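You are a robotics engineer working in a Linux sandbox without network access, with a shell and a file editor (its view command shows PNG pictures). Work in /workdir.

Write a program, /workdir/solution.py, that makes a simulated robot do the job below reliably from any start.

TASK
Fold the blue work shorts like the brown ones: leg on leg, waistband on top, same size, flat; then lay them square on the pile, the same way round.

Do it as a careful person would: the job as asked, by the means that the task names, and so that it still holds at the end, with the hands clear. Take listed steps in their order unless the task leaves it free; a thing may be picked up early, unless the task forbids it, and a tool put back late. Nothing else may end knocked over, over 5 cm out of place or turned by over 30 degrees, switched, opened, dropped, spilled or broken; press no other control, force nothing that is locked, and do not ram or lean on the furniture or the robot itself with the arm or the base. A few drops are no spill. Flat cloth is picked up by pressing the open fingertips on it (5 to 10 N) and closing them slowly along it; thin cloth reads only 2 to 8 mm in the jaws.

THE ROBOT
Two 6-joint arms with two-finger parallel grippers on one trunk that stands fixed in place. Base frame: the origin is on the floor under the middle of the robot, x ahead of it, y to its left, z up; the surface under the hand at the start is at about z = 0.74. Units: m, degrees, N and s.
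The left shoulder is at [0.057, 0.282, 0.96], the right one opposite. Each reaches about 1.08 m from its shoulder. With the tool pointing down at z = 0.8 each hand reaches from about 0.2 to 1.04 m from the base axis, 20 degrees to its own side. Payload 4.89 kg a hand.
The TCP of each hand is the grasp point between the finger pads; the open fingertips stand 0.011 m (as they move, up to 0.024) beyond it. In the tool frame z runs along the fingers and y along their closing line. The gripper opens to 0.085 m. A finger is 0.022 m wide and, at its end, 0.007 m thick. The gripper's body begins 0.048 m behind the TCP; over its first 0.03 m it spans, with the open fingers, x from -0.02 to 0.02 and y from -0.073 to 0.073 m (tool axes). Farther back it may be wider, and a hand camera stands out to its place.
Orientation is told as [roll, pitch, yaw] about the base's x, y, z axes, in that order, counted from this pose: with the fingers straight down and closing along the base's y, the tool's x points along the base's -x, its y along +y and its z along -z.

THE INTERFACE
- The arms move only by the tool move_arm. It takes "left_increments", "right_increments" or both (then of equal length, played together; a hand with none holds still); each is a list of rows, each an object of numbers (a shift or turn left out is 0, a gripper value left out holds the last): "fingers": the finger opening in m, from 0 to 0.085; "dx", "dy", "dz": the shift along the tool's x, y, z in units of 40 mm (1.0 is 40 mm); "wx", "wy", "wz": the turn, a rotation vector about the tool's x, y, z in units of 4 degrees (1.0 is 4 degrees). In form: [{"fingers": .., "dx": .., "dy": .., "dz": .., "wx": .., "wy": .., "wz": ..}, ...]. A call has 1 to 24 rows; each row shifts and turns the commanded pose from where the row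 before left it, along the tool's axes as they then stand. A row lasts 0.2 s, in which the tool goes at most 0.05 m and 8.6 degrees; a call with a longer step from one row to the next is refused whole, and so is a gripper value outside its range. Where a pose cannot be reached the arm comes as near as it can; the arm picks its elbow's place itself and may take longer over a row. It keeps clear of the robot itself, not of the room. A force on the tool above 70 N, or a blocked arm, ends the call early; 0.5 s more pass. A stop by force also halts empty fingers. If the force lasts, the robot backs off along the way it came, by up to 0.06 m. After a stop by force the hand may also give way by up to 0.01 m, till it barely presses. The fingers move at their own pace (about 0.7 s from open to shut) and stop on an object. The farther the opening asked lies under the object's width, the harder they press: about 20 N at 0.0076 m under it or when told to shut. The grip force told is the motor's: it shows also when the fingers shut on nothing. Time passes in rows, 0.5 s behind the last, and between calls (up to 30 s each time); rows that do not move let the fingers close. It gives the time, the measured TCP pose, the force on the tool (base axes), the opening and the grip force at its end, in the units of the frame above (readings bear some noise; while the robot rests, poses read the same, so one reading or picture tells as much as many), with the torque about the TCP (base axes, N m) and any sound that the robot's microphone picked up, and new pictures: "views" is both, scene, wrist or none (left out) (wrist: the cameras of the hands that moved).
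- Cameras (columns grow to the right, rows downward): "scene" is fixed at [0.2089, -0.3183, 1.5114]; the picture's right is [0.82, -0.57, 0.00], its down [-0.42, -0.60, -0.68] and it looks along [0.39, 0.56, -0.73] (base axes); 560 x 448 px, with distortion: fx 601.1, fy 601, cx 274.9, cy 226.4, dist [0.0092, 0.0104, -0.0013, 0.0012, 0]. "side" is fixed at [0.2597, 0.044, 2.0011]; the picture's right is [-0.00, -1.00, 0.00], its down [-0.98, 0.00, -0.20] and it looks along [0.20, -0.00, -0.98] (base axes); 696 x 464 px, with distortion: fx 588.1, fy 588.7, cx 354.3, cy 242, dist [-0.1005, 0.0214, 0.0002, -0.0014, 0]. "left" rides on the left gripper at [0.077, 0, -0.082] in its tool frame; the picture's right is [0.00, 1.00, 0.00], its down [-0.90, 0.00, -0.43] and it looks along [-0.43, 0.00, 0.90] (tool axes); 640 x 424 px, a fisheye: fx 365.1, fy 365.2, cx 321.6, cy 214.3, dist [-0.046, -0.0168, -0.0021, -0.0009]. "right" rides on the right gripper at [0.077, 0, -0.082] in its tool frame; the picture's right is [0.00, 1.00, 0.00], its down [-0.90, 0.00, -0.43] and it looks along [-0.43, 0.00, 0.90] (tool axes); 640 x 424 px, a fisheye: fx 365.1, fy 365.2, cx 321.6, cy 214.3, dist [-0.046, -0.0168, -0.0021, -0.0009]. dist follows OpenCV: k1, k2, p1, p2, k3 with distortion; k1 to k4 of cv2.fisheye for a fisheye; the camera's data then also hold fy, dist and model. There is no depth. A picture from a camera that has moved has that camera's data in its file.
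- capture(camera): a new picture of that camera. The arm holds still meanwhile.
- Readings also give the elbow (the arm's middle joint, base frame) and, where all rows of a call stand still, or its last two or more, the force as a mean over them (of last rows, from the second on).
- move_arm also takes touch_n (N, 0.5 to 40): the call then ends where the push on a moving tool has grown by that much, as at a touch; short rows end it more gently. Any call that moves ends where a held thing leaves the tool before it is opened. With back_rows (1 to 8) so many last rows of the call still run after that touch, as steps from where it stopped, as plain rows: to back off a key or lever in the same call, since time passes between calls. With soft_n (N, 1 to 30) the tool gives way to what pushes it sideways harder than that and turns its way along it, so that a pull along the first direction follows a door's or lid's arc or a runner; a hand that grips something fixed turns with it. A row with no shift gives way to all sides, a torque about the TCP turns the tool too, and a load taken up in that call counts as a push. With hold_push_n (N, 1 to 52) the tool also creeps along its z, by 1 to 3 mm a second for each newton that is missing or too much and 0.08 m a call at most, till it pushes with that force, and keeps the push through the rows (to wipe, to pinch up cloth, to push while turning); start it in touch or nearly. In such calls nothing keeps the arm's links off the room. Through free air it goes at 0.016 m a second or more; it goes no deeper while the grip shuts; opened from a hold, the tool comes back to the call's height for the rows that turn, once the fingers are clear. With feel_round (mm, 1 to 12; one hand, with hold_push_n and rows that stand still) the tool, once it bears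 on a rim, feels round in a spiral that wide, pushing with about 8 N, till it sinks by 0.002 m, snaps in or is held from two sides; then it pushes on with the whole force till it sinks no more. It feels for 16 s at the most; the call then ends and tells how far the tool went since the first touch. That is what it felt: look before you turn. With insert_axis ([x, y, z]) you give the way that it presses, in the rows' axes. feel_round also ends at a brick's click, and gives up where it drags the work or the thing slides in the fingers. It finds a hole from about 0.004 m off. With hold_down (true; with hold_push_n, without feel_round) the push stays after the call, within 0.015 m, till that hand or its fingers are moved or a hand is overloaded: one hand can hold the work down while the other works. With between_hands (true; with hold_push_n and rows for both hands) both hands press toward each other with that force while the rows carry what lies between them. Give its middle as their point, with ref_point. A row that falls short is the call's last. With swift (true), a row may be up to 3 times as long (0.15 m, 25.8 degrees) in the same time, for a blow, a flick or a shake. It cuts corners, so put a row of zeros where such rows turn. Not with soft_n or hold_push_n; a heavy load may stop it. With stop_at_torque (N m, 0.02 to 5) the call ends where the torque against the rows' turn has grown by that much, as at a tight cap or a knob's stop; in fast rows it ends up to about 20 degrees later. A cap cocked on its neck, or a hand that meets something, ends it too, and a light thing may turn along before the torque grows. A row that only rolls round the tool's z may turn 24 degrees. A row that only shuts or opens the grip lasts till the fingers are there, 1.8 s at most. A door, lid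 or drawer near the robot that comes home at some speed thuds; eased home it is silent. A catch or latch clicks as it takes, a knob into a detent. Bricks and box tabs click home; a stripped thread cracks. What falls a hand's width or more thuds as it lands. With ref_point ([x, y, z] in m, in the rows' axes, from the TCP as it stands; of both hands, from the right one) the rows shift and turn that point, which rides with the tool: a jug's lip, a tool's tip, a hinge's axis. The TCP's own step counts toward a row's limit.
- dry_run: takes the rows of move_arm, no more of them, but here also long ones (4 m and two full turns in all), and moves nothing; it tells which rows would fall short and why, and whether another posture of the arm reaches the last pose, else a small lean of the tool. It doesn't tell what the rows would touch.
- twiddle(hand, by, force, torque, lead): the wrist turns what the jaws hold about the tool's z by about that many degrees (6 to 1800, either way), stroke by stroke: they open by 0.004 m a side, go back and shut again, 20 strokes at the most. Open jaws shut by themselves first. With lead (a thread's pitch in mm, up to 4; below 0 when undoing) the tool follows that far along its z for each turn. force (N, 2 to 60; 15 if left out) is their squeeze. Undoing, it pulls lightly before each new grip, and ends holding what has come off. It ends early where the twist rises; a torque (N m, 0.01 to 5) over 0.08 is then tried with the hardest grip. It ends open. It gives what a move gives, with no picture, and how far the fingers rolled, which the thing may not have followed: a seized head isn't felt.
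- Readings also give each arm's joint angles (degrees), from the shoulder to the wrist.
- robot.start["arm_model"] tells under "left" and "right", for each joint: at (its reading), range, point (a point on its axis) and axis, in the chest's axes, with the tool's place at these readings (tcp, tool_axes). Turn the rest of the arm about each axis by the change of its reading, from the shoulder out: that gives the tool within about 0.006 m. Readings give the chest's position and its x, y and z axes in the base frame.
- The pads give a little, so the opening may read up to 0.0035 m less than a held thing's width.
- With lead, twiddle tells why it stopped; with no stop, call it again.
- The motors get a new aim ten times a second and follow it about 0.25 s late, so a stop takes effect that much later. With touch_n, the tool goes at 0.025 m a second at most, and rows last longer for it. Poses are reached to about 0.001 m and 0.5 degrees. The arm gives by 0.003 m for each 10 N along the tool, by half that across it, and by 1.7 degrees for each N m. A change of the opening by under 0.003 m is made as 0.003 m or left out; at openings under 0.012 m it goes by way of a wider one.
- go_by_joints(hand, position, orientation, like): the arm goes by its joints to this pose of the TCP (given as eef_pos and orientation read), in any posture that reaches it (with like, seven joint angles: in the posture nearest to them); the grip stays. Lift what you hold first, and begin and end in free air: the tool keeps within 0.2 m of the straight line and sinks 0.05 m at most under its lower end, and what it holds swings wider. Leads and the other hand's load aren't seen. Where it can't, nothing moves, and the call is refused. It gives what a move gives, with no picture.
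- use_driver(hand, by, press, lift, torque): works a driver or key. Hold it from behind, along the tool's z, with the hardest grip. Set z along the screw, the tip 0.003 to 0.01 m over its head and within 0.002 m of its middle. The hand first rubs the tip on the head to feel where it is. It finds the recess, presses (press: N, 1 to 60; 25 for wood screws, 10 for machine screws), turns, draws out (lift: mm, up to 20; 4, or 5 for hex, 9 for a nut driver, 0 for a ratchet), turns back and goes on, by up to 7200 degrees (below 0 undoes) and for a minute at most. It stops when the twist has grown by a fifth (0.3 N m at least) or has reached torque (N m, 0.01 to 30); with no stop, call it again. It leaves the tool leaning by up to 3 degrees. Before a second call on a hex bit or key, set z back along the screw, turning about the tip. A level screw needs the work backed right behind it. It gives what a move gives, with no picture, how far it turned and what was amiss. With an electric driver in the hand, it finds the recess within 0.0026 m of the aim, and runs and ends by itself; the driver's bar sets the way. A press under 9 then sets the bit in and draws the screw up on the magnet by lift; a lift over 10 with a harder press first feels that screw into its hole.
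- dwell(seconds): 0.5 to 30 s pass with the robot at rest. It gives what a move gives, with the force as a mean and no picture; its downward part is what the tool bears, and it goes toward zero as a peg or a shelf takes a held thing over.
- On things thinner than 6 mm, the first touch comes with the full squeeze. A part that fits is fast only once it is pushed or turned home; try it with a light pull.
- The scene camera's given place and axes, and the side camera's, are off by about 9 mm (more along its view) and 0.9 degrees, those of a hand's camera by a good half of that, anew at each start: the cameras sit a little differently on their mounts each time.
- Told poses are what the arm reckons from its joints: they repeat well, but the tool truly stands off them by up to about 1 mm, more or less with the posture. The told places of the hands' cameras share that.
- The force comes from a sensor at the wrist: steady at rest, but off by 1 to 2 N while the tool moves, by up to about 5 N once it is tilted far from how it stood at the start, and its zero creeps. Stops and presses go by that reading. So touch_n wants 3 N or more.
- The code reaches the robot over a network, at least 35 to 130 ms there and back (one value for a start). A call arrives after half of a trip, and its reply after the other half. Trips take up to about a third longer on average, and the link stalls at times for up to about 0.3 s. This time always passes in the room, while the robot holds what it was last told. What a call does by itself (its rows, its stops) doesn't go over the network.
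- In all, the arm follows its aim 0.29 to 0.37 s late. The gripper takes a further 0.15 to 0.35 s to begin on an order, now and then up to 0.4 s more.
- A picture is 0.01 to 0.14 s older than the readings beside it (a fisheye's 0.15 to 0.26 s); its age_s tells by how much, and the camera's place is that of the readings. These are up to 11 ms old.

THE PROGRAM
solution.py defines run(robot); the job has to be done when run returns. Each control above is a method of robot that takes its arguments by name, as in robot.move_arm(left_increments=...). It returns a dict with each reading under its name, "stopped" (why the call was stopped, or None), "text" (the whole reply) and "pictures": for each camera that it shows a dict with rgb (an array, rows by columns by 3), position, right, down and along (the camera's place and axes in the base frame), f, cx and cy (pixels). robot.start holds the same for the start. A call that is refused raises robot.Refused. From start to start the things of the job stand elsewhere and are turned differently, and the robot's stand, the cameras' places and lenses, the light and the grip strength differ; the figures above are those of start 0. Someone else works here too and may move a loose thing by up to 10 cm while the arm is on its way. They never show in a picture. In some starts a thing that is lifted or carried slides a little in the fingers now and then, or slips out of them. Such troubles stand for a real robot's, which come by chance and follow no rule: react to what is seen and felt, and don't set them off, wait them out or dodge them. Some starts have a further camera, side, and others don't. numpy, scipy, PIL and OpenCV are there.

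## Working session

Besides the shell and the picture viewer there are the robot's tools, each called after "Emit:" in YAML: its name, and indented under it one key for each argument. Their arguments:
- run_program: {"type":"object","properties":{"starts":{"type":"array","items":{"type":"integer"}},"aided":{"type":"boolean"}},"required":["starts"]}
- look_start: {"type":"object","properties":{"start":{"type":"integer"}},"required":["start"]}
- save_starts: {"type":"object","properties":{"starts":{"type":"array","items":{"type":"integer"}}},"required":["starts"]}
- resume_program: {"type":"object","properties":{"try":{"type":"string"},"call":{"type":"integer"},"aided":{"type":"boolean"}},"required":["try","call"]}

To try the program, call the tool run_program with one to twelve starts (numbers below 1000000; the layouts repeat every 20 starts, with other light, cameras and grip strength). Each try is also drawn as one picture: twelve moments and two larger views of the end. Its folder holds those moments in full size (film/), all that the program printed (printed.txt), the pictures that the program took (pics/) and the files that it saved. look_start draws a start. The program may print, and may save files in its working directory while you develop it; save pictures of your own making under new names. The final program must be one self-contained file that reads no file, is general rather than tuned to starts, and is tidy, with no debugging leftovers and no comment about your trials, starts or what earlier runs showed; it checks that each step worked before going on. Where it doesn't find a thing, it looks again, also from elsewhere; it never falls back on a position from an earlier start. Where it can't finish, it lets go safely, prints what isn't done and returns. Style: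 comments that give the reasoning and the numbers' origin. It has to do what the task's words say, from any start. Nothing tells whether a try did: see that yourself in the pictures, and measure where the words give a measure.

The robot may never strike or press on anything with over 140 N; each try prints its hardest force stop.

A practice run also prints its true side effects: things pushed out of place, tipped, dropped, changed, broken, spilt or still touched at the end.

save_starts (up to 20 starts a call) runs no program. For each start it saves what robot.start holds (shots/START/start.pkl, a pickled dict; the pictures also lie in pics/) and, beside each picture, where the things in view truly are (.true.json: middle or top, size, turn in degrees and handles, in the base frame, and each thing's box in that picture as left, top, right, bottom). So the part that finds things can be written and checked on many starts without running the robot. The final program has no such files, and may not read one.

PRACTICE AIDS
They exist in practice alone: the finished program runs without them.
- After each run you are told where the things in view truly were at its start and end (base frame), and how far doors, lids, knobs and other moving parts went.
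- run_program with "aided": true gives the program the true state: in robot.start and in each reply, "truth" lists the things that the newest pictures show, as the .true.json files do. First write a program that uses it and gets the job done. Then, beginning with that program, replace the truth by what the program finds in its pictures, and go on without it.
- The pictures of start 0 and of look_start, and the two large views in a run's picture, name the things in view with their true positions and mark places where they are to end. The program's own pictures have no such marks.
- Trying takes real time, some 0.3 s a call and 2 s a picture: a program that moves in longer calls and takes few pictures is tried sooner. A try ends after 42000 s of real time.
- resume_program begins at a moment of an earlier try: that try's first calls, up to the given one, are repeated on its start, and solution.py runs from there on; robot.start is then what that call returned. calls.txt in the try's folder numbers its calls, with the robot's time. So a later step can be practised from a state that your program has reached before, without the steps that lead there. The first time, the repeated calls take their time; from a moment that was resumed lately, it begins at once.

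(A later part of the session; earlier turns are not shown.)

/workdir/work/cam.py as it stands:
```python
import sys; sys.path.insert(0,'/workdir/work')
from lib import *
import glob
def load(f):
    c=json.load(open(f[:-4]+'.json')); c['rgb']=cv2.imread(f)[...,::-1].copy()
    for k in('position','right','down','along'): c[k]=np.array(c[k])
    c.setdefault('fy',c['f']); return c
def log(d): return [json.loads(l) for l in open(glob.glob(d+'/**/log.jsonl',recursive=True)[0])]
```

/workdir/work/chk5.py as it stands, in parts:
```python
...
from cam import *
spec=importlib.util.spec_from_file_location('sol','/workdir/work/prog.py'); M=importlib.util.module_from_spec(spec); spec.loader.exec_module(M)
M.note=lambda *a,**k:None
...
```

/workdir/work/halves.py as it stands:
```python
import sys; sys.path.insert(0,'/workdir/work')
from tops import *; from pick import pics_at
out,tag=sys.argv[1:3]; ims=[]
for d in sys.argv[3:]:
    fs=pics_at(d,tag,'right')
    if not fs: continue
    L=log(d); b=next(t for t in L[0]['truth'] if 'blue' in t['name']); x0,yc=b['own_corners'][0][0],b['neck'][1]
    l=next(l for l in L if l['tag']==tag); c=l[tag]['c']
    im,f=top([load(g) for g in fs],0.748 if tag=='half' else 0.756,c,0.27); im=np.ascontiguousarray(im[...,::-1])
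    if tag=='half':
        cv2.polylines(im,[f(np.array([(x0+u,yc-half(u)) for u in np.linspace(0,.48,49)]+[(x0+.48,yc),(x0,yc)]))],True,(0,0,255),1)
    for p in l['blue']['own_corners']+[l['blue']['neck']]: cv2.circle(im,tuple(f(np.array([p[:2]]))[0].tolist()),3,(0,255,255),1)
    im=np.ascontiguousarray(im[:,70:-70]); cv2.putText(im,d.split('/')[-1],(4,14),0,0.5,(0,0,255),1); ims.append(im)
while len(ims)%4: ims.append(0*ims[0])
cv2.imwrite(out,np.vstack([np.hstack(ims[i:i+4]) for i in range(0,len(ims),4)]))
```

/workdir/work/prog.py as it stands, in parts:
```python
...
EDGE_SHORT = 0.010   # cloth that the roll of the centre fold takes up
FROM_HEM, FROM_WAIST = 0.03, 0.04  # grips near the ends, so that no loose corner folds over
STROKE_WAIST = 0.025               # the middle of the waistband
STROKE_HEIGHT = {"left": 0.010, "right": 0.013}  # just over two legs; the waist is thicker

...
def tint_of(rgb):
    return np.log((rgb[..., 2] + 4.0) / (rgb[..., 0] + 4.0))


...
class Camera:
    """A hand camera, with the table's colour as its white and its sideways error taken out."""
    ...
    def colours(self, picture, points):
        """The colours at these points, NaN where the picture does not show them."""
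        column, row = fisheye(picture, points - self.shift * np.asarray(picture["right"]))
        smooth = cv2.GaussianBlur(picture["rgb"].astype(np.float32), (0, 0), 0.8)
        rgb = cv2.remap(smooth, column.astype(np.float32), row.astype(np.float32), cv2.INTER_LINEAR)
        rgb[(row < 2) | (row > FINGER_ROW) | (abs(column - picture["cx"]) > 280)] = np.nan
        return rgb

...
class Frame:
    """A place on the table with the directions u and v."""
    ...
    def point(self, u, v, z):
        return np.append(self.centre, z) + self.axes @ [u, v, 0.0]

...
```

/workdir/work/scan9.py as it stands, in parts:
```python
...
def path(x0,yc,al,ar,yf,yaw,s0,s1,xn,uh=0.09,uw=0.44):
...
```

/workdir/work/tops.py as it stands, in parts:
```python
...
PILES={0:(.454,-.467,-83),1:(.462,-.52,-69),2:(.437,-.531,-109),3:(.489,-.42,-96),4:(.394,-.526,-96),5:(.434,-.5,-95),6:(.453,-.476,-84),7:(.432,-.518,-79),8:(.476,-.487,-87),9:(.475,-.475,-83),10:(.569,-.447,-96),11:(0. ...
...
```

View /workdir/work/t.png

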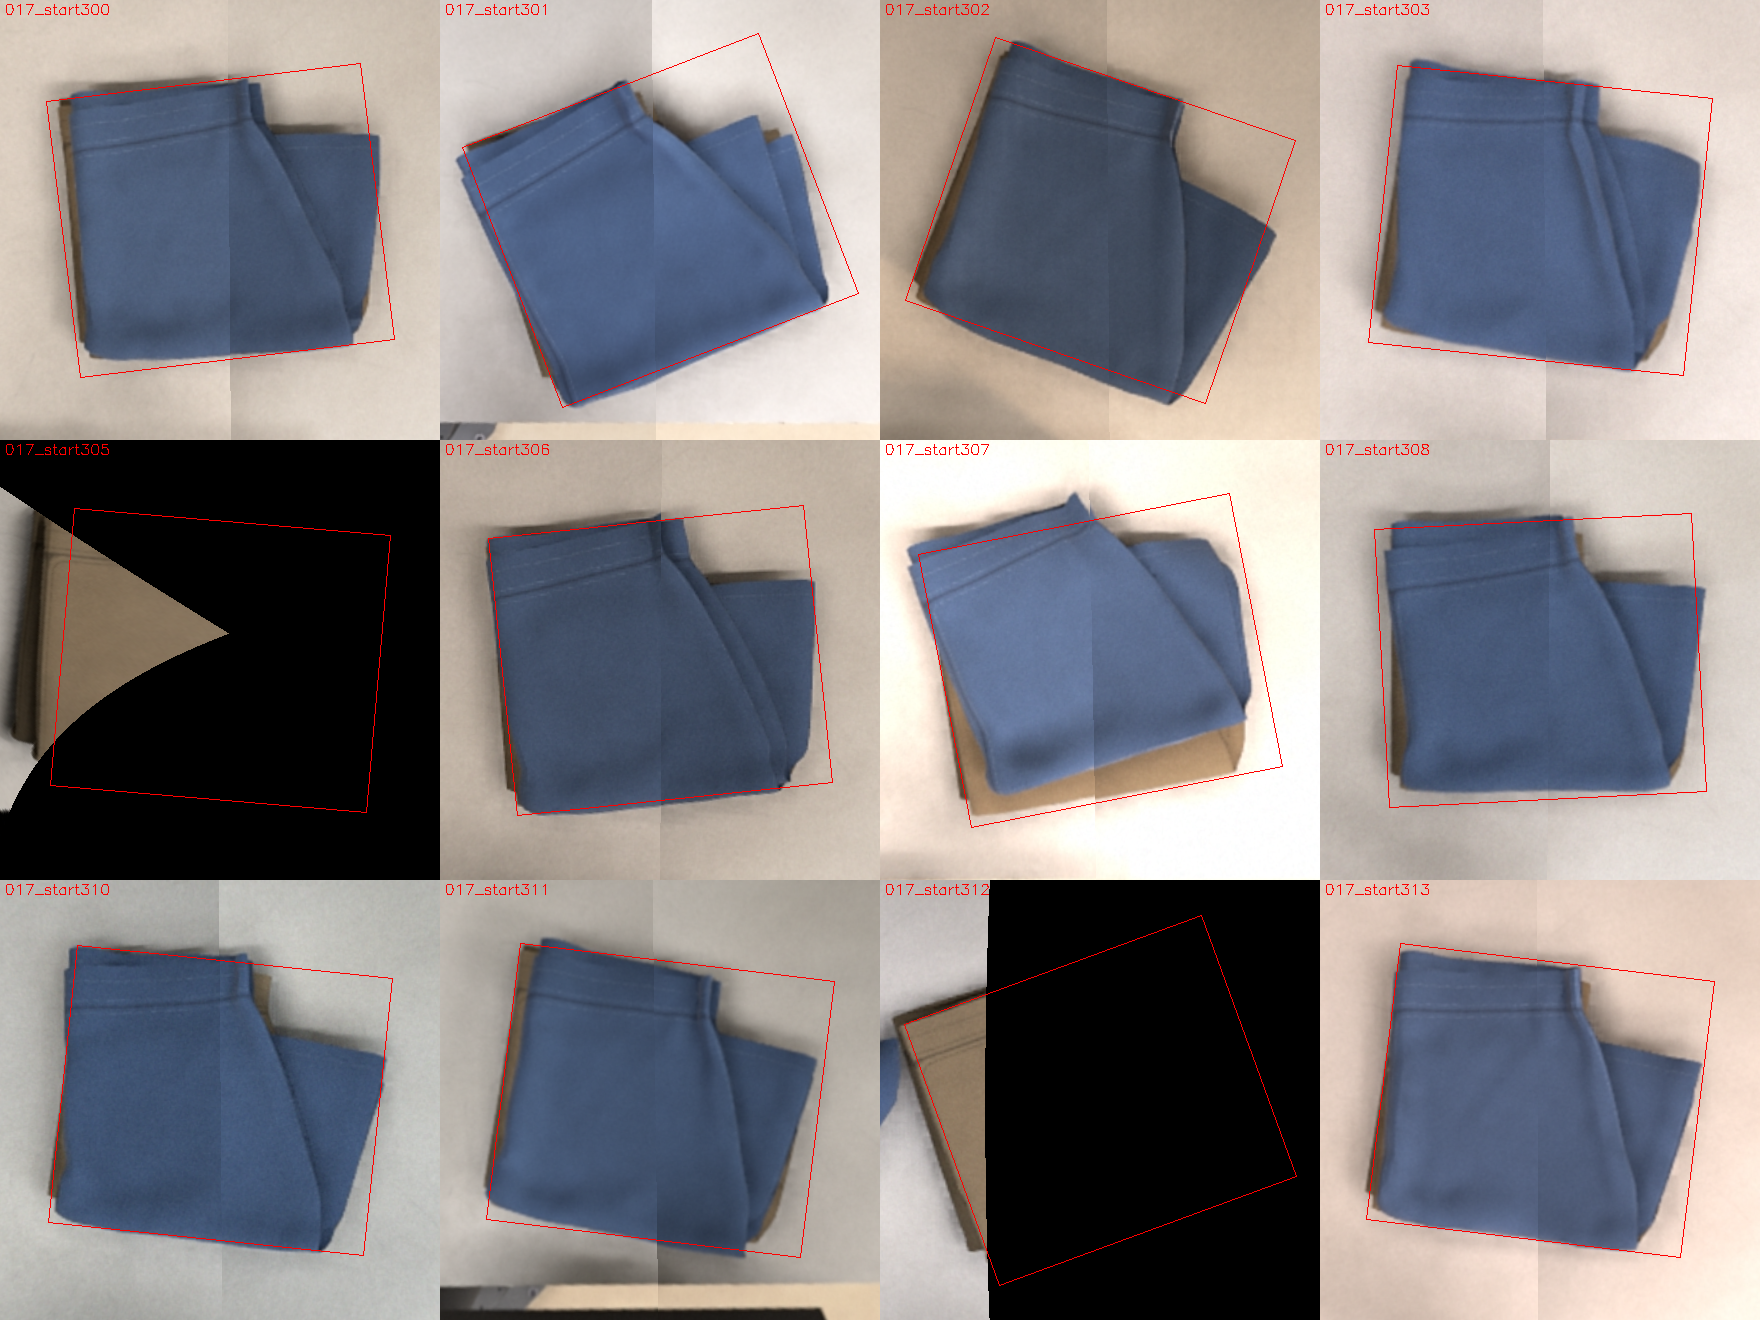

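```bash
cd /workdir; python3 work/halves.py work/t2.png half runs/017_*; python3 - <<'EOF'
import json
for d in ('311','312','307'):
    L=[json.loads(l) for l in open(f'/workdir/runs/017_start{d}/log.jsonl')]
    print(d)
    on=False
    for l in (L if d!='307' else L[-8:]):
        if l['tag']=='hover' or d=='307': on=True
        if l['tag']=='half': break
        if on and 'left' in l: print(' ',l['tag'],l.get('rows'),l['left']['p'],l['left']['F'],l['right']['p'],l['right']['F'],(l.get('blue') or {}).get('own_corners',''),l.get('text','') if d=='307' else '')
EOF
```

```text
311
  hover None [0.3165, 0.4202, 0.833] [0.8, -0.8, -1.4] [0.6543, 0.3039, 0.8351] [-0.4, -0.6, 1.1] [[0.25, -0.187, 0.746], [0.25, 0.447, 0.746], [0.73, 0.329, 0.746], [0.729, -0.065, 0.75]] 
  call 3 [0.284, 0.4183, 0.7719] [0.9, -0.5, -1.6] [0.679, 0.304, 0.772] [-0.2, -0.4, 1.4] [[0.25, -0.187, 0.745], [0.25, 0.447, 0.746], [0.73, 0.329, 0.746], [0.729, -0.065, 0.75]] 
  call 11 [0.2825, 0.4022, 0.7677] [1.1, -0.9, 3.1] [0.6822, 0.288, 0.7684] [-2.5, 0.7, 10.8] [[0.252, -0.186, 0.744], [0.258, 0.422, 0.742], [0.729, 0.3, 0.742], [0.731, -0.063, 0.749]] 
  pinched None [0.2825, 0.4022, 0.7677] [1.1, -0.9, 3.1] [0.6822, 0.288, 0.7684] [-2.5, 0.7, 10.8] [[0.252, -0.186, 0.744], [0.258, 0.422, 0.742], [0.729, 0.3, 0.742], [0.731, -0.063, 0.749]] 
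  call 22 [0.2792, -0.1365, 0.784] [3.4, 1.0, -1.4] [0.6901, -0.0216, 0.7806] [-3.0, -0.6, 1.1] [[0.252, -0.186, 0.742], [0.254, -0.119, 0.755], [0.72, -0.006, 0.75], [0.731, -0.068, 0.749]] 
  arc None [0.2792, -0.1365, 0.784] [3.4, 1.0, -1.4] [0.6901, -0.0216, 0.7806] [-3.0, -0.6, 1.1] [[0.252, -0.186, 0.742], [0.254, -0.119, 0.755], [0.72, -0.006, 0.75], [0.731, -0.068, 0.749]] 
  call 13 [0.2787, -0.1788, 0.8097] [0.8, -0.8, -1.9] [0.6905, -0.0954, 0.8072] [-1.1, -0.2, -1.0] [[0.249, -0.186, 0.742], [0.248, -0.149, 0.757], [0.718, -0.07, 0.776], [0.727, -0.109, 0.749]] 
  swept None [0.2787, -0.1788, 0.8097] [0.8, -0.8, -1.9] [0.6905, -0.0954, 0.8072] [-1.1, -0.2, -1.0] [[0.249, -0.186, 0.742], [0.248, -0.149, 0.757], [0.718, -0.07, 0.776], [0.727, -0.109, 0.749]] 
  call 5 [0.2847, -0.0909, 0.8108] [0.9, -1.2, -1.9] [0.7017, 0.0297, 0.808] [-0.7, -1.1, -0.1] [[0.249, -0.186, 0.742], [0.248, -0.149, 0.757], [0.718, -0.07, 0.776], [0.727, -0.109, 0.749]] 
  call 10 [0.2853, -0.1955, 0.81] [0.6, -0.6, -1.8] [0.7024, -0.078, 0.8087] [-0.4, -0.8, -0.3] [[0.247, -0.186, 0.742], [0.255, -0.198, 0.753], [0.717, -0.095, 0.778], [0.727, -0.109, 0.748]] 
  stroked None [0.2853, -0.1955, 0.81] [0.6, -0.6, -1.8] [0.7024, -0.078, 0.8087] [-0.4, -0.8, -0.3] [[0.247, -0.186, 0.742], [0.255, -0.198, 0.753], [0.717, -0.095, 0.778], [0.727, -0.109, 0.748]] 
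  call 10 [0.2817, 0.1338, 0.9567] [0.7, -1.1, -1.9] [0.6855, 0.1341, 0.8807] [-0.4, 0.0, 0.8] [[0.247, -0.186, 0.742], [0.255, -0.198, 0.753], [0.717, -0.095, 0.778], [0.727, -0.109, 0.748]] 
  call 7 [0.4501, 0.3295, 1.0524] [0.1, -0.2, 0.1] [0.6856, 0.1337, 0.8807] [-0.3, -0.3, 0.1] [[0.247, -0.186, 0.742], [0.255, -0.198, 0.753], [0.717, -0.095, 0.778], [0.727, -0.109, 0.748]] 
  call 9 [0.4502, 0.3293, 1.0522] [0.0, -0.2, 0.2] [0.487, -0.0557, 0.8089] [0.1, 0.1, -0.2] [[0.247, -0.186, 0.742], [0.255, -0.198, 0.753], [0.717, -0.095, 0.778], [0.727, -0.109, 0.748]] 
  call 10 [0.4502, 0.3293, 1.0522] [-0.2, -0.2, 0.4] [0.4855, -0.1622, 0.8077] [-0.6, -0.2, -1.2] [[0.247, -0.186, 0.742], [0.255, -0.198, 0.753], [0.717, -0.095, 0.778], [0.727, -0.109, 0.748]] 
  stroked None [0.4502, 0.3293, 1.0522] [-0.2, -0.2, 0.4] [0.4855, -0.1622, 0.8077] [-0.6, -0.2, -1.2] [[0.247, -0.186, 0.742], [0.255, -0.198, 0.753], [0.717, -0.095, 0.778], [0.727, -0.109, 0.748]] 
  call 1 [0.4496, 0.3304, 1.0497] [0.2, -0.3, 0.2] [0.4855, -0.162, 0.8076] [-0.7, 0.1, -1.0] [[0.247, -0.186, 0.742], [0.255, -0.198, 0.753], [0.717, -0.095, 0.778], [0.727, -0.109, 0.748]] 
  call 14 [0.4496, 0.3305, 1.0497] [0.6, -0.7, 0.4] [0.4868, -0.1687, 1.1243] [-1.7, 0.2, -1.4] [[0.247, -0.186, 0.742], [0.255, -0.198, 0.753], [0.717, -0.095, 0.778], [0.727, -0.109, 0.748]] 
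  call 6 [0.4496, 0.3303, 1.0498] [0.7, -0.2, -0.1] [0.4865, -0.0093, 1.1245] [-2.2, -0.4, -1.4] [[0.247, -0.186, 0.742], [0.255, -0.198, 0.753], [0.717, -0.095, 0.778], [0.727, -0.109, 0.748]] 
312
  hover None [0.3546, 0.3702, 0.8366] [-0.2, -0.2, 0.0] [0.7117, 0.2525, 0.8376] [-0.2, 0.0, 1.3] [[0.3, -0.237, 0.746], [0.3, 0.397, 0.746], [0.78, 0.279, 0.746], [0.779, -0.115, 0.75]] 
  call 3 [0.3355, 0.3696, 0.7716] [0.7, 0.8, -0.1] [0.7322, 0.2531, 0.7723] [-0.4, 0.0, 0.9] [[0.3, -0.237, 0.745], [0.3, 0.397, 0.746], [0.78, 0.279, 0.746], [0.779, -0.115, 0.75]] 
  call 11 [0.334, 0.3529, 0.7679] [1.9, 0.4, 14.6] [0.7358, 0.2376, 0.7689] [-1.1, 0.4, 8.5] [[0.302, -0.236, 0.744], [0.303, 0.368, 0.742], [0.777, 0.255, 0.746], [0.781, -0.114, 0.749]] 
  pinched None [0.334, 0.3529, 0.7679] [1.9, 0.4, 14.6] [0.7358, 0.2376, 0.7689] [-1.1, 0.4, 8.5] [[0.302, -0.236, 0.744], [0.303, 0.367, 0.742], [0.777, 0.256, 0.746], [0.781, -0.114, 0.749]] 
  call 22 [0.3327, -0.179, 0.7861] [1.6, 1.6, -0.1] [0.7425, -0.0692, 0.7813] [-1.9, -0.1, 1.7] [[0.301, -0.235, 0.743], [0.304, -0.164, 0.758], [0.77, -0.051, 0.756], [0.781, -0.118, 0.749]] 
  arc None [0.3327, -0.179, 0.7861] [1.6, 1.6, -0.1] [0.7425, -0.0692, 0.7813] [-1.9, -0.1, 1.7] [[0.301, -0.235, 0.743], [0.304, -0.164, 0.758], [0.77, -0.052, 0.756], [0.781, -0.118, 0.749]] 
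  call 13 [0.332, -0.2539, 0.8096] [-0.1, 0.6, -0.8] [0.7421, -0.1392, 0.8078] [0.4, -0.3, -0.3] [[0.297, -0.231, 0.743], [0.297, -0.167, 0.755], [0.766, -0.1, 0.773], [0.775, -0.146, 0.749]] 
  swept None [0.332, -0.2539, 0.8096] [-0.1, 0.6, -0.8] [0.7421, -0.1392, 0.8078] [0.4, -0.3, -0.3] [[0.297, -0.231, 0.743], [0.297, -0.167, 0.755], [0.766, -0.1, 0.773], [0.775, -0.146, 0.749]] 
  call 5 [0.333, -0.1322, 0.8114] [0.5, -0.1, -0.1] [0.7547, -0.0174, 0.8086] [-0.2, -0.3, -0.3] [[0.297, -0.231, 0.743], [0.297, -0.167, 0.755], [0.766, -0.1, 0.773], [0.775, -0.146, 0.749]] 
  call 10 [0.3325, -0.2387, 0.8109] [0.5, 0.5, -0.4] [0.7541, -0.125, 0.8093] [0.0, -0.5, -0.5] [[0.297, -0.231, 0.742], [0.305, -0.225, 0.76], [0.766, -0.131, 0.777], [0.775, -0.146, 0.749]] 
  stroked None [0.3325, -0.2387, 0.8109] [0.5, 0.5, -0.4] [0.7541, -0.125, 0.8093] [0.0, -0.5, -0.5] [[0.297, -0.231, 0.742], [0.305, -0.225, 0.76], [0.766, -0.131, 0.777], [0.775, -0.146, 0.749]] 
  call 10 [0.3333, 0.0864, 0.9546] [0.4, 0.5, -0.2] [0.7379, 0.0855, 0.8792] [0.2, -0.4, 0.7] [[0.297, -0.231, 0.742], [0.305, -0.225, 0.76], [0.766, -0.131, 0.777], [0.775, -0.146, 0.749]] 
  call 7 [0.4506, 0.3297, 1.0508] [0.2, -0.8, 0.1] [0.738, 0.0853, 0.8792] [0.3, -0.2, 0.7] [[0.297, -0.231, 0.742], [0.305, -0.225, 0.76], [0.766, -0.131, 0.777], [0.775, -0.146, 0.749]] 
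  call 9 [0.4505, 0.3295, 1.0507] [0.4, -0.7, -0.2] [0.5394, -0.0984, 0.8092] [0.2, -0.1, 0.2] [[0.297, -0.231, 0.742], [0.305, -0.225, 0.76], [0.766, -0.131, 0.777], [0.775, -0.146, 0.749]] 
  call 10 [0.4505, 0.3295, 1.0507] [0.3, -0.6, 0.2] [0.5375, -0.205, 0.8087] [0.7, -0.1, 0.3] [[0.297, -0.231, 0.742], [0.305, -0.225, 0.76], [0.766, -0.131, 0.777], [0.775, -0.146, 0.749]] 
  stroked None [0.4505, 0.3295, 1.0507] [0.3, -0.6, 0.2] [0.5375, -0.205, 0.8087] [0.7, -0.1, 0.3] [[0.297, -0.231, 0.742], [0.305, -0.225, 0.76], [0.766, -0.131, 0.777], [0.775, -0.146, 0.749]] 
  call 1 [0.4505, 0.3296, 1.0508] [0.2, -0.6, 0.2] [0.5377, -0.205, 0.8087] [0.8, 0.0, 0.1] [[0.297, -0.231, 0.742], [0.305, -0.225, 0.76], [0.766, -0.131, 0.777], [0.775, -0.146, 0.749]] 
  call 14 [0.4509, 0.3302, 1.0501] [-0.4, -0.3, 0.2] [0.5385, -0.2135, 1.1241] [1.0, -0.9, -0.1] [[0.297, -0.231, 0.742], [0.305, -0.225, 0.76], [0.766, -0.131, 0.777], [0.775, -0.146, 0.749]] 
  call 6 [0.4508, 0.3302, 1.0502] [-0.2, -0.3, 0.3] [0.5377, -0.0544, 1.1243] [0.2, -1.5, 0.0] [[0.297, -0.231, 0.742], [0.305, -0.225, 0.76], [0.766, -0.131, 0.777], [0.775, -0.146, 0.749]] 
307
  call 6 [0.4507, 0.3297, 1.0486] [0.4, 0.2, -0.1] [0.4726, -0.4871, 1.1229] [-0.1, 1.0, 0.5] [[0.569, -0.635, 0.744], [0.543, -0.642, 0.741], [0.615, -0.5, 0.773], [0.603, -0.492, 0.745]] ["right joints allow a turn about the tool's z of: [120.0, -230.0]"]
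  done None [0.4507, 0.3297, 1.0486] [0.4, 0.2, -0.1] [0.4726, -0.4871, 1.1229] [-0.1, 1.0, 0.5] [[0.569, -0.635, 0.744], [0.543, -0.642, 0.741], [0.615, -0.5, 0.773], [0.603, -0.492, 0.745]] 
  call 7 [0.4508, 0.3296, 1.0485] [0.7, 0.6, -0.2] [0.3867, -0.6414, 0.8636] [-0.5, 1.3, 2.0] [[0.569, -0.635, 0.744], [0.543, -0.642, 0.741], [0.615, -0.5, 0.773], [0.603, -0.492, 0.745]] ["right joints allow a turn about the tool's z of: [170.0, -170.0]"]
  call 19 [0.3447, -0.318, 0.8934] [0.1, 1.5, -0.2] [0.3867, -0.6417, 0.8637] [-0.2, 0.7, 1.4] [[0.569, -0.635, 0.744], [0.543, -0.642, 0.741], [0.615, -0.5, 0.773], [0.603, -0.492, 0.745]] ['left hand out of reach, approached as far as the arm can: row 16 (row 16: the arm would meet the other arm; short by 0.008 m and 1.0 degrees)', "left joints allow a turn about the tool's z of: [170.0, -40.0]"]
  call 4 [0.3449, -0.3178, 0.8937] [0.2, 1.8, -0.2] [0.3868, -0.6415, 0.8637] [-0.6, 1.3, 1.6] [[0.569, -0.635, 0.744], [0.543, -0.642, 0.741], [0.615, -0.5, 0.773], [0.603, -0.492, 0.745]] ['left hand out of reach, approached as far as the arm can: row 1 (row 1: the arm would meet the other arm; short by 0.034 m and 3.0 degrees)', "left joints allow a turn about the tool's z of: [170.0, -40.0]"]
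  trouble None [0.3449, -0.3178, 0.8937] [0.2, 1.8, -0.2] [0.3868, -0.6415, 0.8637] [-0.6, 1.3, 1.6] [[0.569, -0.635, 0.744], [0.543, -0.642, 0.741], [0.615, -0.5, 0.773], [0.603, -0.492, 0.745]] 
  call 2 [0.345, -0.3179, 0.8979] [0.1, 0.9, 0.0] [0.3868, -0.6416, 0.8889] [-0.7, 0.9, 1.0] [[0.569, -0.635, 0.744], [0.543, -0.642, 0.741], [0.615, -0.5, 0.773], [0.603, -0.492, 0.745]] ['left hand out of reach, approached as far as the arm can: row 1 (row 1: the arm would meet the other arm; short by 0.02 m and 0.0 degrees)', "left joints allow a turn about the tool's z of: [170.0, 0.0]", "right joints allow a turn about the tool's z of: [170.0, -170.0]"]
```

View /workdir/work/t2.png

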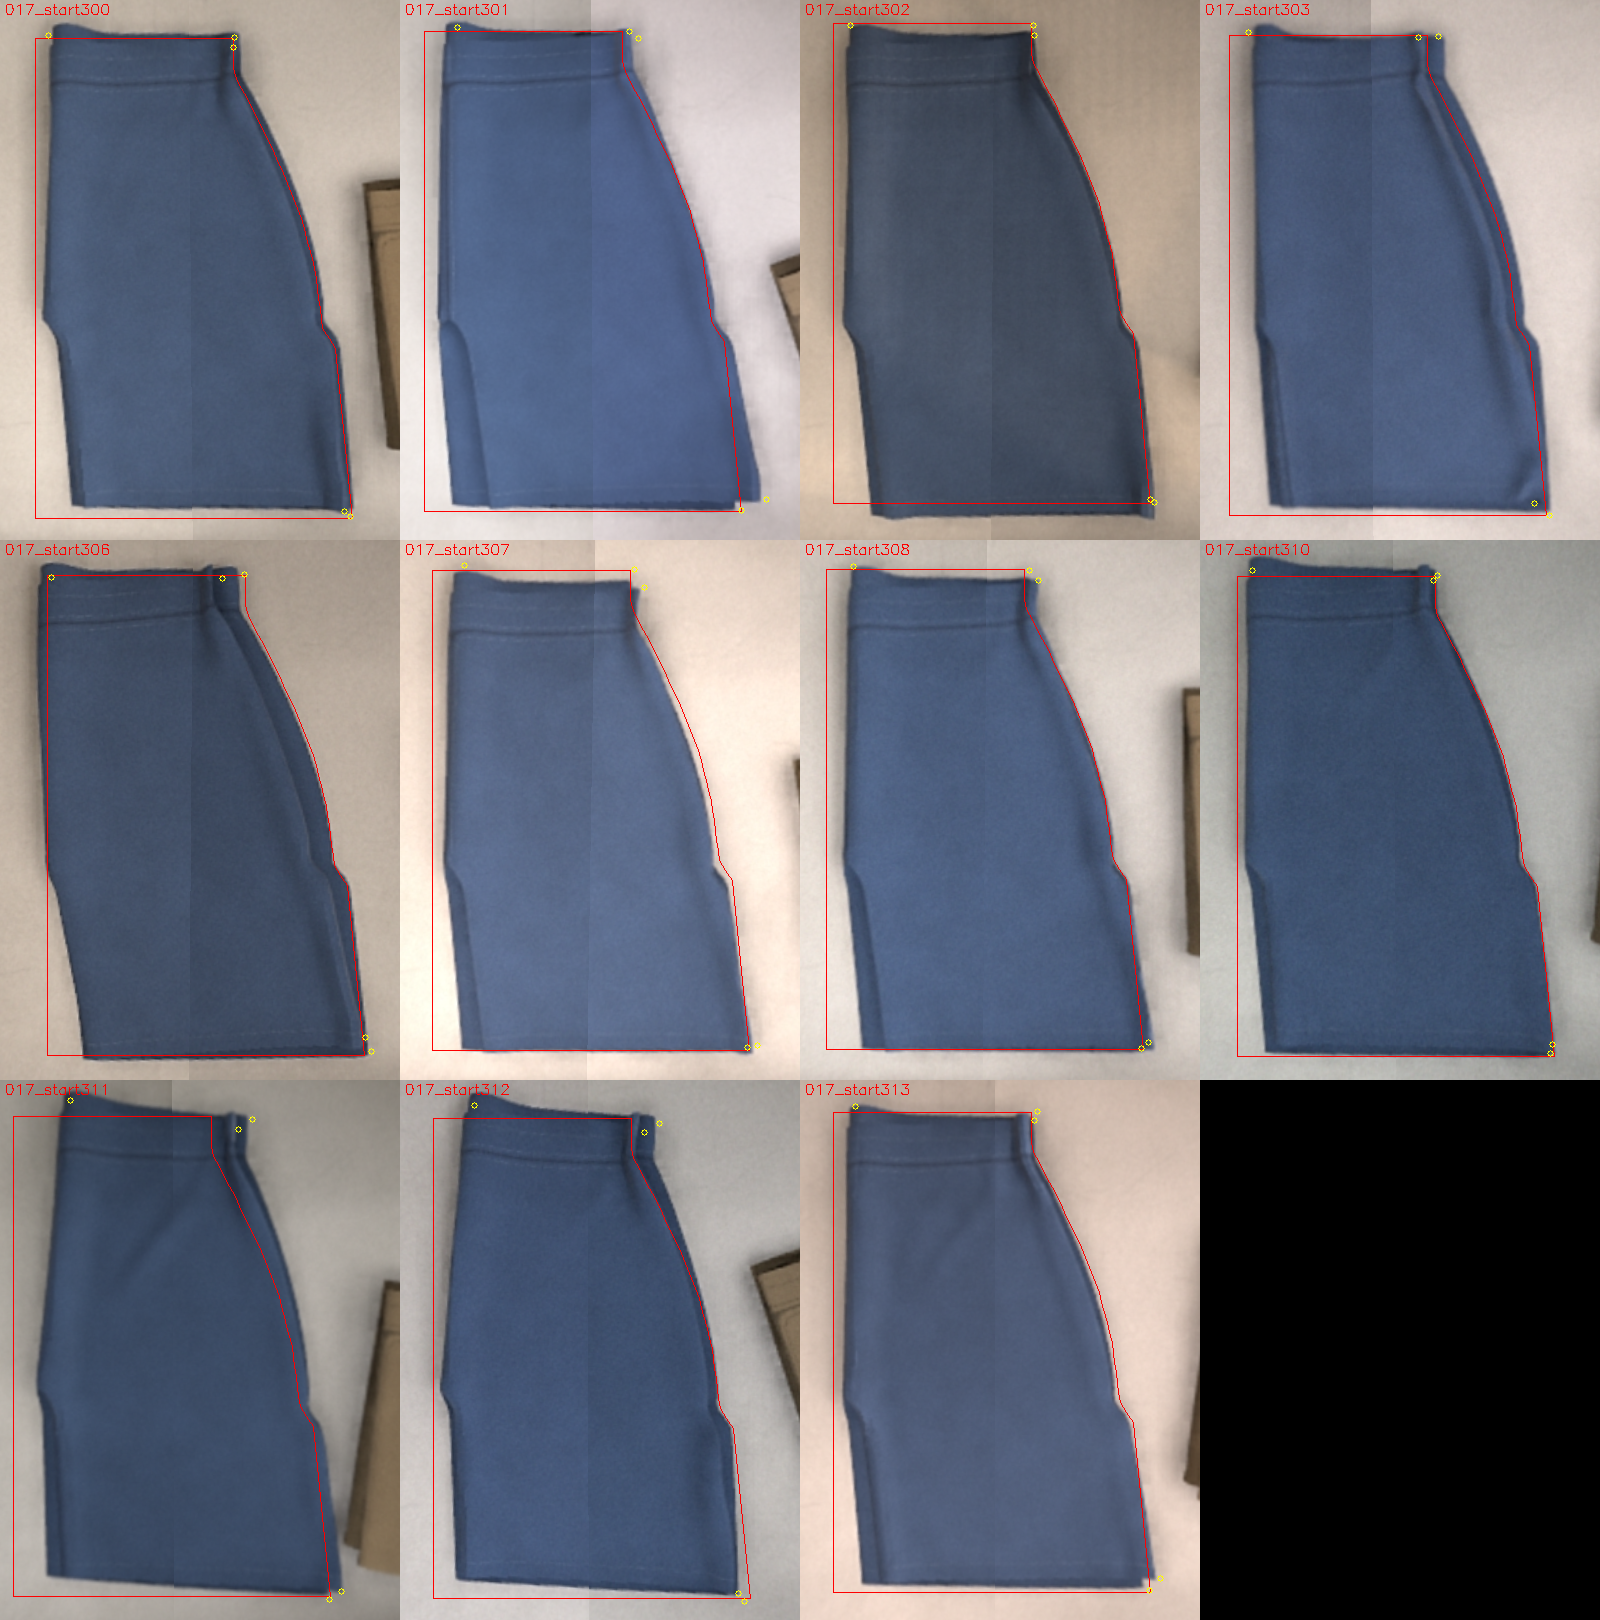

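```bash
cd /workdir; cat > work/reg.py <<'EOF'
import json,glob,numpy as np,sys
np.set_printoptions(precision=3,suppress=True,linewidth=200)
X=[]
for d in sorted(glob.glob('runs/010_*')+glob.glob('runs/017_*')+sum([glob.glob(f'runs/{a}_*') for a in sys.argv[1:]],[])):
    L=[json.loads(l) for l in open(d+'/log.jsonl')]
    D=[l for l in L if l['tag']=='done']
    if not D or 'spoil' in L[0]['v']: continue
    l=D[-1]; h=[l for l in L if l['tag']=='half'][-1]['half']; sk=[l for l in L if l['tag']=='skew'][-1]['why']; P=[l for l in L if l['tag']=='found'][0]['pile']; K=[l for l in L if l['tag']=='packet'][-1]['packet']
    b=[t for m in L for t in m.get('brown',[]) if t['centre'][2]>.76][-1]
    a=np.radians(b['yaw']+90); R=np.array([[np.cos(a),-np.sin(a)],[np.sin(a),np.cos(a)]])
    c=(np.array(l['blue']['corners']+l['blue']['own_corners']+[l['blue']['neck']])[:,:2]-b['centre'][:2])@R
    X.append([(h['W']-P['W'])*1e3,sk*1e3,h['yaw'],(K['W']-P['W'])*1e3,(l['packet']['W']-P['W'])*1e3,*(c.min(0)*1e3),*(c.max(0)*1e3),np.ptp(c[:,1])*1e3,l['blue']['top_z']*1e3])
    print(d[5:],np.round(X[-1]).astype(int))
X=np.array(X); print(X.mean(0)); print(X.std(0))
for j in (3,4,9):
    for cols in ([0,1],[1],[0],[2]):
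        A=np.c_[np.ones(len(X)),X[:,cols]]; w=np.linalg.lstsq(A,X[:,j],rcond=None)[0]; print(j,cols,w,(X[:,j]-A@w).std())
EOF
python3 work/reg.py
```

```text
010_start100 [   9   18    0    7    3 -128 -150  135  163  313  811]
010_start101 [  10   18   -2   15   12 -132 -161  128  161  322  810]
010_start102 [  12   12   -1    7    7 -125 -158  138  155  313  809]
010_start103 [   5   28    0    9   12 -131 -165  134  157  322  809]
010_start109 [   4   30    3    0   -4 -124 -153  136  151  304  810]
010_start110 [  10   16   -1   14   12 -114 -157  142  157  314  809]
010_start111 [   6   24   -2   12   11 -127 -162  132  159  321  813]
010_start112 [  13   10   -1    7    1 -124 -154  137  150  304  812]
010_start113 [  15    5   -1    8    7 -130 -160  138  157  317  810]
010_start114 [  10   17   -2    2    3 -135 -147  139  160  307  809]
010_start117 [  19    0   -1    5   -2 -133 -144  132  152  296  816]
010_start118 [   9   19   -2   18   17 -127 -166  138  164  330  807]
017_start300 [   0   48    0   -1   -2 -142 -168  139  153  321  799]
017_start301 [  18    4   -2    6    9 -143 -160  139  164  323  813]
017_start302 [   9   27   -1   10   10 -136 -169  145  148  316  803]
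017_start303 [  -2   50   -2    0   -6 -142 -155  144  151  306  808]
017_start306 [   9   25    1    4   10 -131 -168  139  152  320  800]
017_start310 [   9   27   -2   18   14 -139 -163  141  162  326  804]
017_start311 [  28    0   -5   21    4 -144 -157  141  155  312  807]
017_start313 [  11   20   -2    4    7 -137 -161  139  153  314  810]
[  10.166   19.96    -1.075    8.212    6.309 -132.16  -158.859  137.79   156.32   315.178  808.45 ]
[ 6.34  13.041  1.454  6.228  6.155  7.508  6.817  4.127  4.858  8.329  4.141]
3 [0, 1] [3.285 0.458 0.014] 5.592952977124293
3 [1] [12.008 -0.19 ] 5.713289375976577
3 [0] [3.819 0.432] 5.593410828071954
3 [2] [ 5.449 -2.571] 4.982221433888596
4 [0, 1] [16.605 -0.427 -0.298] 5.891099011239042
4 [1] [ 8.473 -0.108] 5.99062983100847
4 [0] [4.935 0.135] 6.095113107635022
4 [2] [ 5.421 -0.826] 6.036839957300339
9 [0, 1] [312.565   0.023   0.119] 8.206100075952685
9 [1] [312.999   0.109] 8.206305264817654
9 [0] [317.232  -0.202] 8.229900925023951
9 [2] [314.595  -0.543] 8.291496035678842
```

```bash
cd /workdir; python3 - <<'EOF'
s=open('work/prog.py').read()
def rep(a,b):
    global s
    assert s.count(a)==1,(s.count(a),a)
    s=s.replace(a,b)
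rep('''FROM_HEM, FROM_WAIST = 0.03, 0.04  # grips near the ends, so that no loose corner folds over
STROKE_WAIST = 0.025               # the middle of the waistband
STROKE_HEIGHT = {"left": 0.010, "right": 0.013}''','''FROM_HEM = 0.03      # near the end, so that no loose corner folds over
FROM_WAIST = 0.06    # below the stiff waistband, which loose fingers would drag along
STROKE_WAIST = 0.04  # along the waistband's seam
STROKE_HEIGHT = {"left": 0.011, "right": 0.013}''')
open('work/prog.py','w').write(s)
EOF
cat > work/white.py <<'EOF'
import sys,importlib.util; sys.path.insert(0,'/workdir/work')
from cam import *
spec=importlib.util.spec_from_file_location('sol','/workdir/work/prog.py'); M=importlib.util.module_from_spec(spec); spec.loader.exec_module(M)
out=[]
for d in sys.argv[1:]:
  for h in ('left','right'):
    fs=sorted(glob.glob(d+f'/pics/*_{h}.png')); p0=load(fs[0]); t=M.tint_of(cv2.GaussianBlur(p0['rgb'][:250].astype(np.float32),(0,0),2)); true=np.median(t[t>0.25])-0.55
    for f in fs[1:3]:
        p=load(f); clip=(p['rgb'][:250].max(-1)>=245).mean(); out.append((M.Camera(p).white-true,true,clip,f))
out.sort()
for o in out[:8]+out[-8:]: print(np.round(o[:3],2),o[3])
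print()
for o in sorted(out,key=lambda o:-o[2])[:10]: print(np.round(o[:3],2),o[3])
EOF
python3 work/white.py runs/008_* runs/010_* runs/013_* runs/017_*; python3 - <<'EOF'
import cv2,glob,numpy as np
fs=sorted(glob.glob('/workdir/runs/017_start307/pics/*_right.png'))[1:3]+sorted(glob.glob('/workdir/runs/017_start307/pics/*_left.png'))[1:3]
ims=[cv2.imread(f) for f in fs]; cv2.imwrite('/workdir/work/t.png',np.vstack([np.hstack(ims[:2]),np.hstack(ims[2:])]))
EOF
```

```text
[-0.07 -0.09  0.  ] runs/008_start13/pics/008_right.png
[-0.05  0.13  0.  ] runs/013_start219/pics/002_left.png
[-0.04  0.13  0.  ] runs/013_start219/pics/003_left.png
[-0.04  0.12  0.47] runs/013_start219/pics/008_right.png
[-0.03  0.    0.  ] runs/013_start206/pics/008_right.png
[-0.03  0.02  0.09] runs/008_start18/pics/008_right.png
[-0.03  0.12  0.24] runs/013_start219/pics/006_right.png
[-0.03  0.    0.  ] runs/013_start206/pics/007_right.png
[ 0.03 -0.22  0.1 ] runs/008_start12/pics/002_left.png
[ 0.03 -0.06  0.  ] runs/008_start10/pics/008_right.png
[ 0.03 -0.18  0.  ] runs/017_start306/pics/004_left.png
[ 0.03 -0.08  0.01] runs/008_start17/pics/003_left.png
[ 0.04 -0.13  0.02] runs/013_start201/pics/003_left.png
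[ 0.05 -0.24  0.  ] runs/017_start302/pics/002_left.png
[ 0.05 -0.17  0.  ] runs/008_start11/pics/002_left.png
[ 0.06 -0.24  0.  ] runs/017_start302/pics/003_left.png

[-0.01 -0.1   0.61] runs/010_start118/pics/008_right.png
[-0.01 -0.17  0.6 ] runs/017_start307/pics/008_right.png
[-0.01 -0.09  0.48] runs/017_start303/pics/008_right.png
[-0.04  0.12  0.47] runs/013_start219/pics/008_right.png
[ 0.01 -0.1   0.45] runs/008_start12/pics/008_right.png
[-0.   -0.17  0.32] runs/013_start205/pics/008_right.png
[-0.   -0.14  0.27] runs/010_start101/pics/008_right.png
[-0.   -0.06  0.26] runs/008_start0/pics/008_right.png
[-0.01 -0.08  0.25] runs/013_start202/pics/008_right.png
[ 0.   -0.12  0.25] runs/010_start117/pics/003_left.png
```

View /workdir/work/t.png

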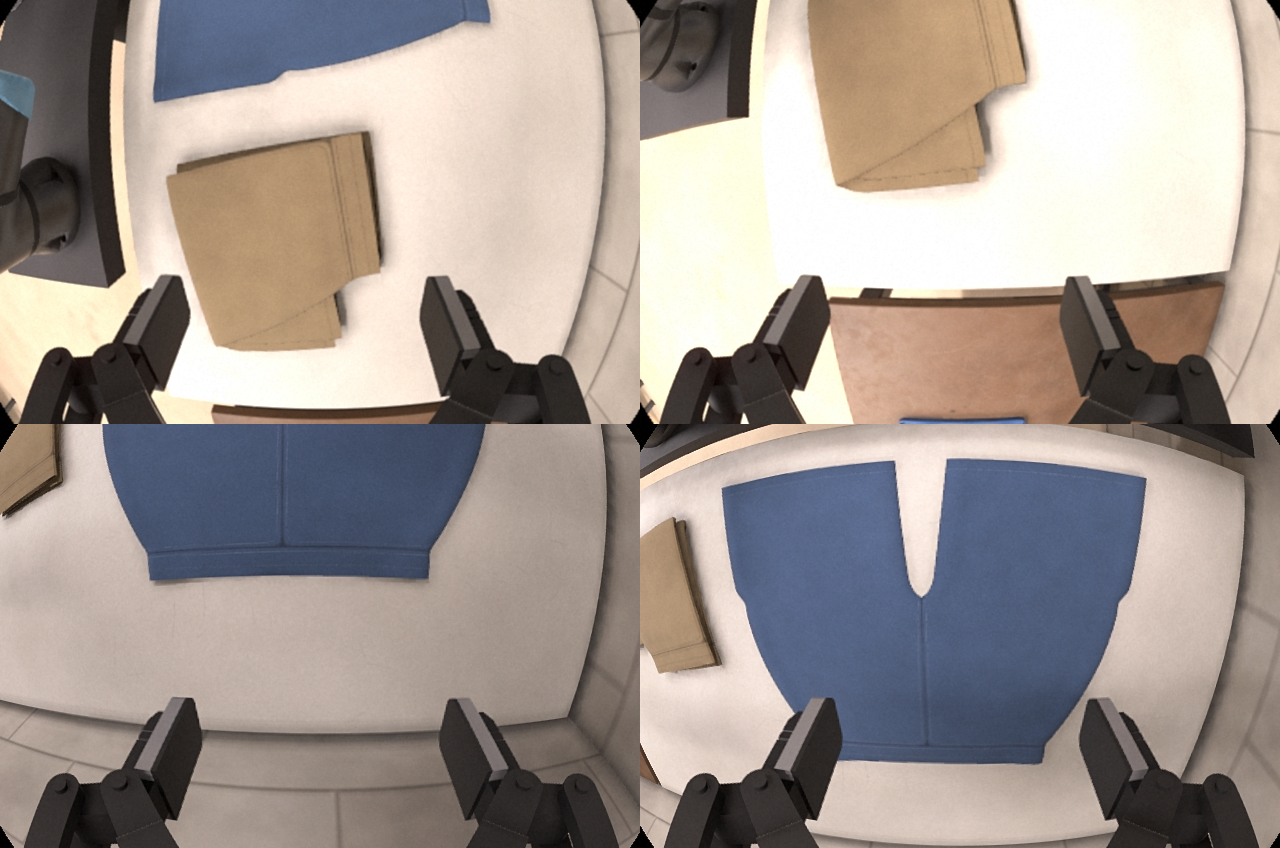

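```bash
cd /workdir; cat > work/bright.py <<'EOF'
import sys,importlib.util; sys.path.insert(0,'/workdir/work')
from cam import *
from tops import PILES
spec=importlib.util.spec_from_file_location('sol','/workdir/work/prog.py'); M=importlib.util.module_from_spec(spec); spec.loader.exec_module(M)
out=[]
for d in sys.argv[1:]:
    k=int(d.split('start')[-1])%20; T=M.Frame(PILES[k][:2],PILES[k][2]+90)
    pts=np.array([[T.point(u,v,0.772) for u in np.linspace(-.11,.04,20)] for v in np.linspace(-.11,.13,30)])
    fs=sorted(glob.glob(d+'/pics/*_right.png')); cam=M.Camera(load(fs[1])); best=(0,)
    for f in fs[1:]:
        rgb=cam.colours(load(f),pts); rgb=rgb[~np.isnan(rgb[...,0])]; rgb=rgb[M.tint_of(rgb)-cam.white<-0.2]
        if len(rgb)>50: best=max(best,(np.percentile(rgb.mean(1),99),np.percentile(rgb.max(1),99),f))
    out.append(best)
out.sort(); print(np.round([o[0] for o in out])); print(out[-3:])
EOF
python3 work/bright.py runs/008_* runs/010_* runs/013_* runs/017_*
```

```text
[110. 112. 113. 113. 116. 122. 122. 122. 123. 123. 124. 125. 125. 125. 127. 127. 128. 133. 133. 135. 135. 135. 135. 136. 137. 140. 140. 140. 141. 142. 143.
 145. 147. 147. 147. 149. 150. 150. 151. 152. 154. 154. 155. 160. 162. 163. 164. 166.]
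[(np.float32(162.71576), np.float32(199.22736), 'runs/017_start307/pics/061_right.png'), (np.float32(164.16243), np.float32(199.68071), 'runs/010_start101/pics/006_right.png'), (np.float32(165.62994), np.float32(197.9544), 'runs/010_start118/pics/007_right.png')]
```

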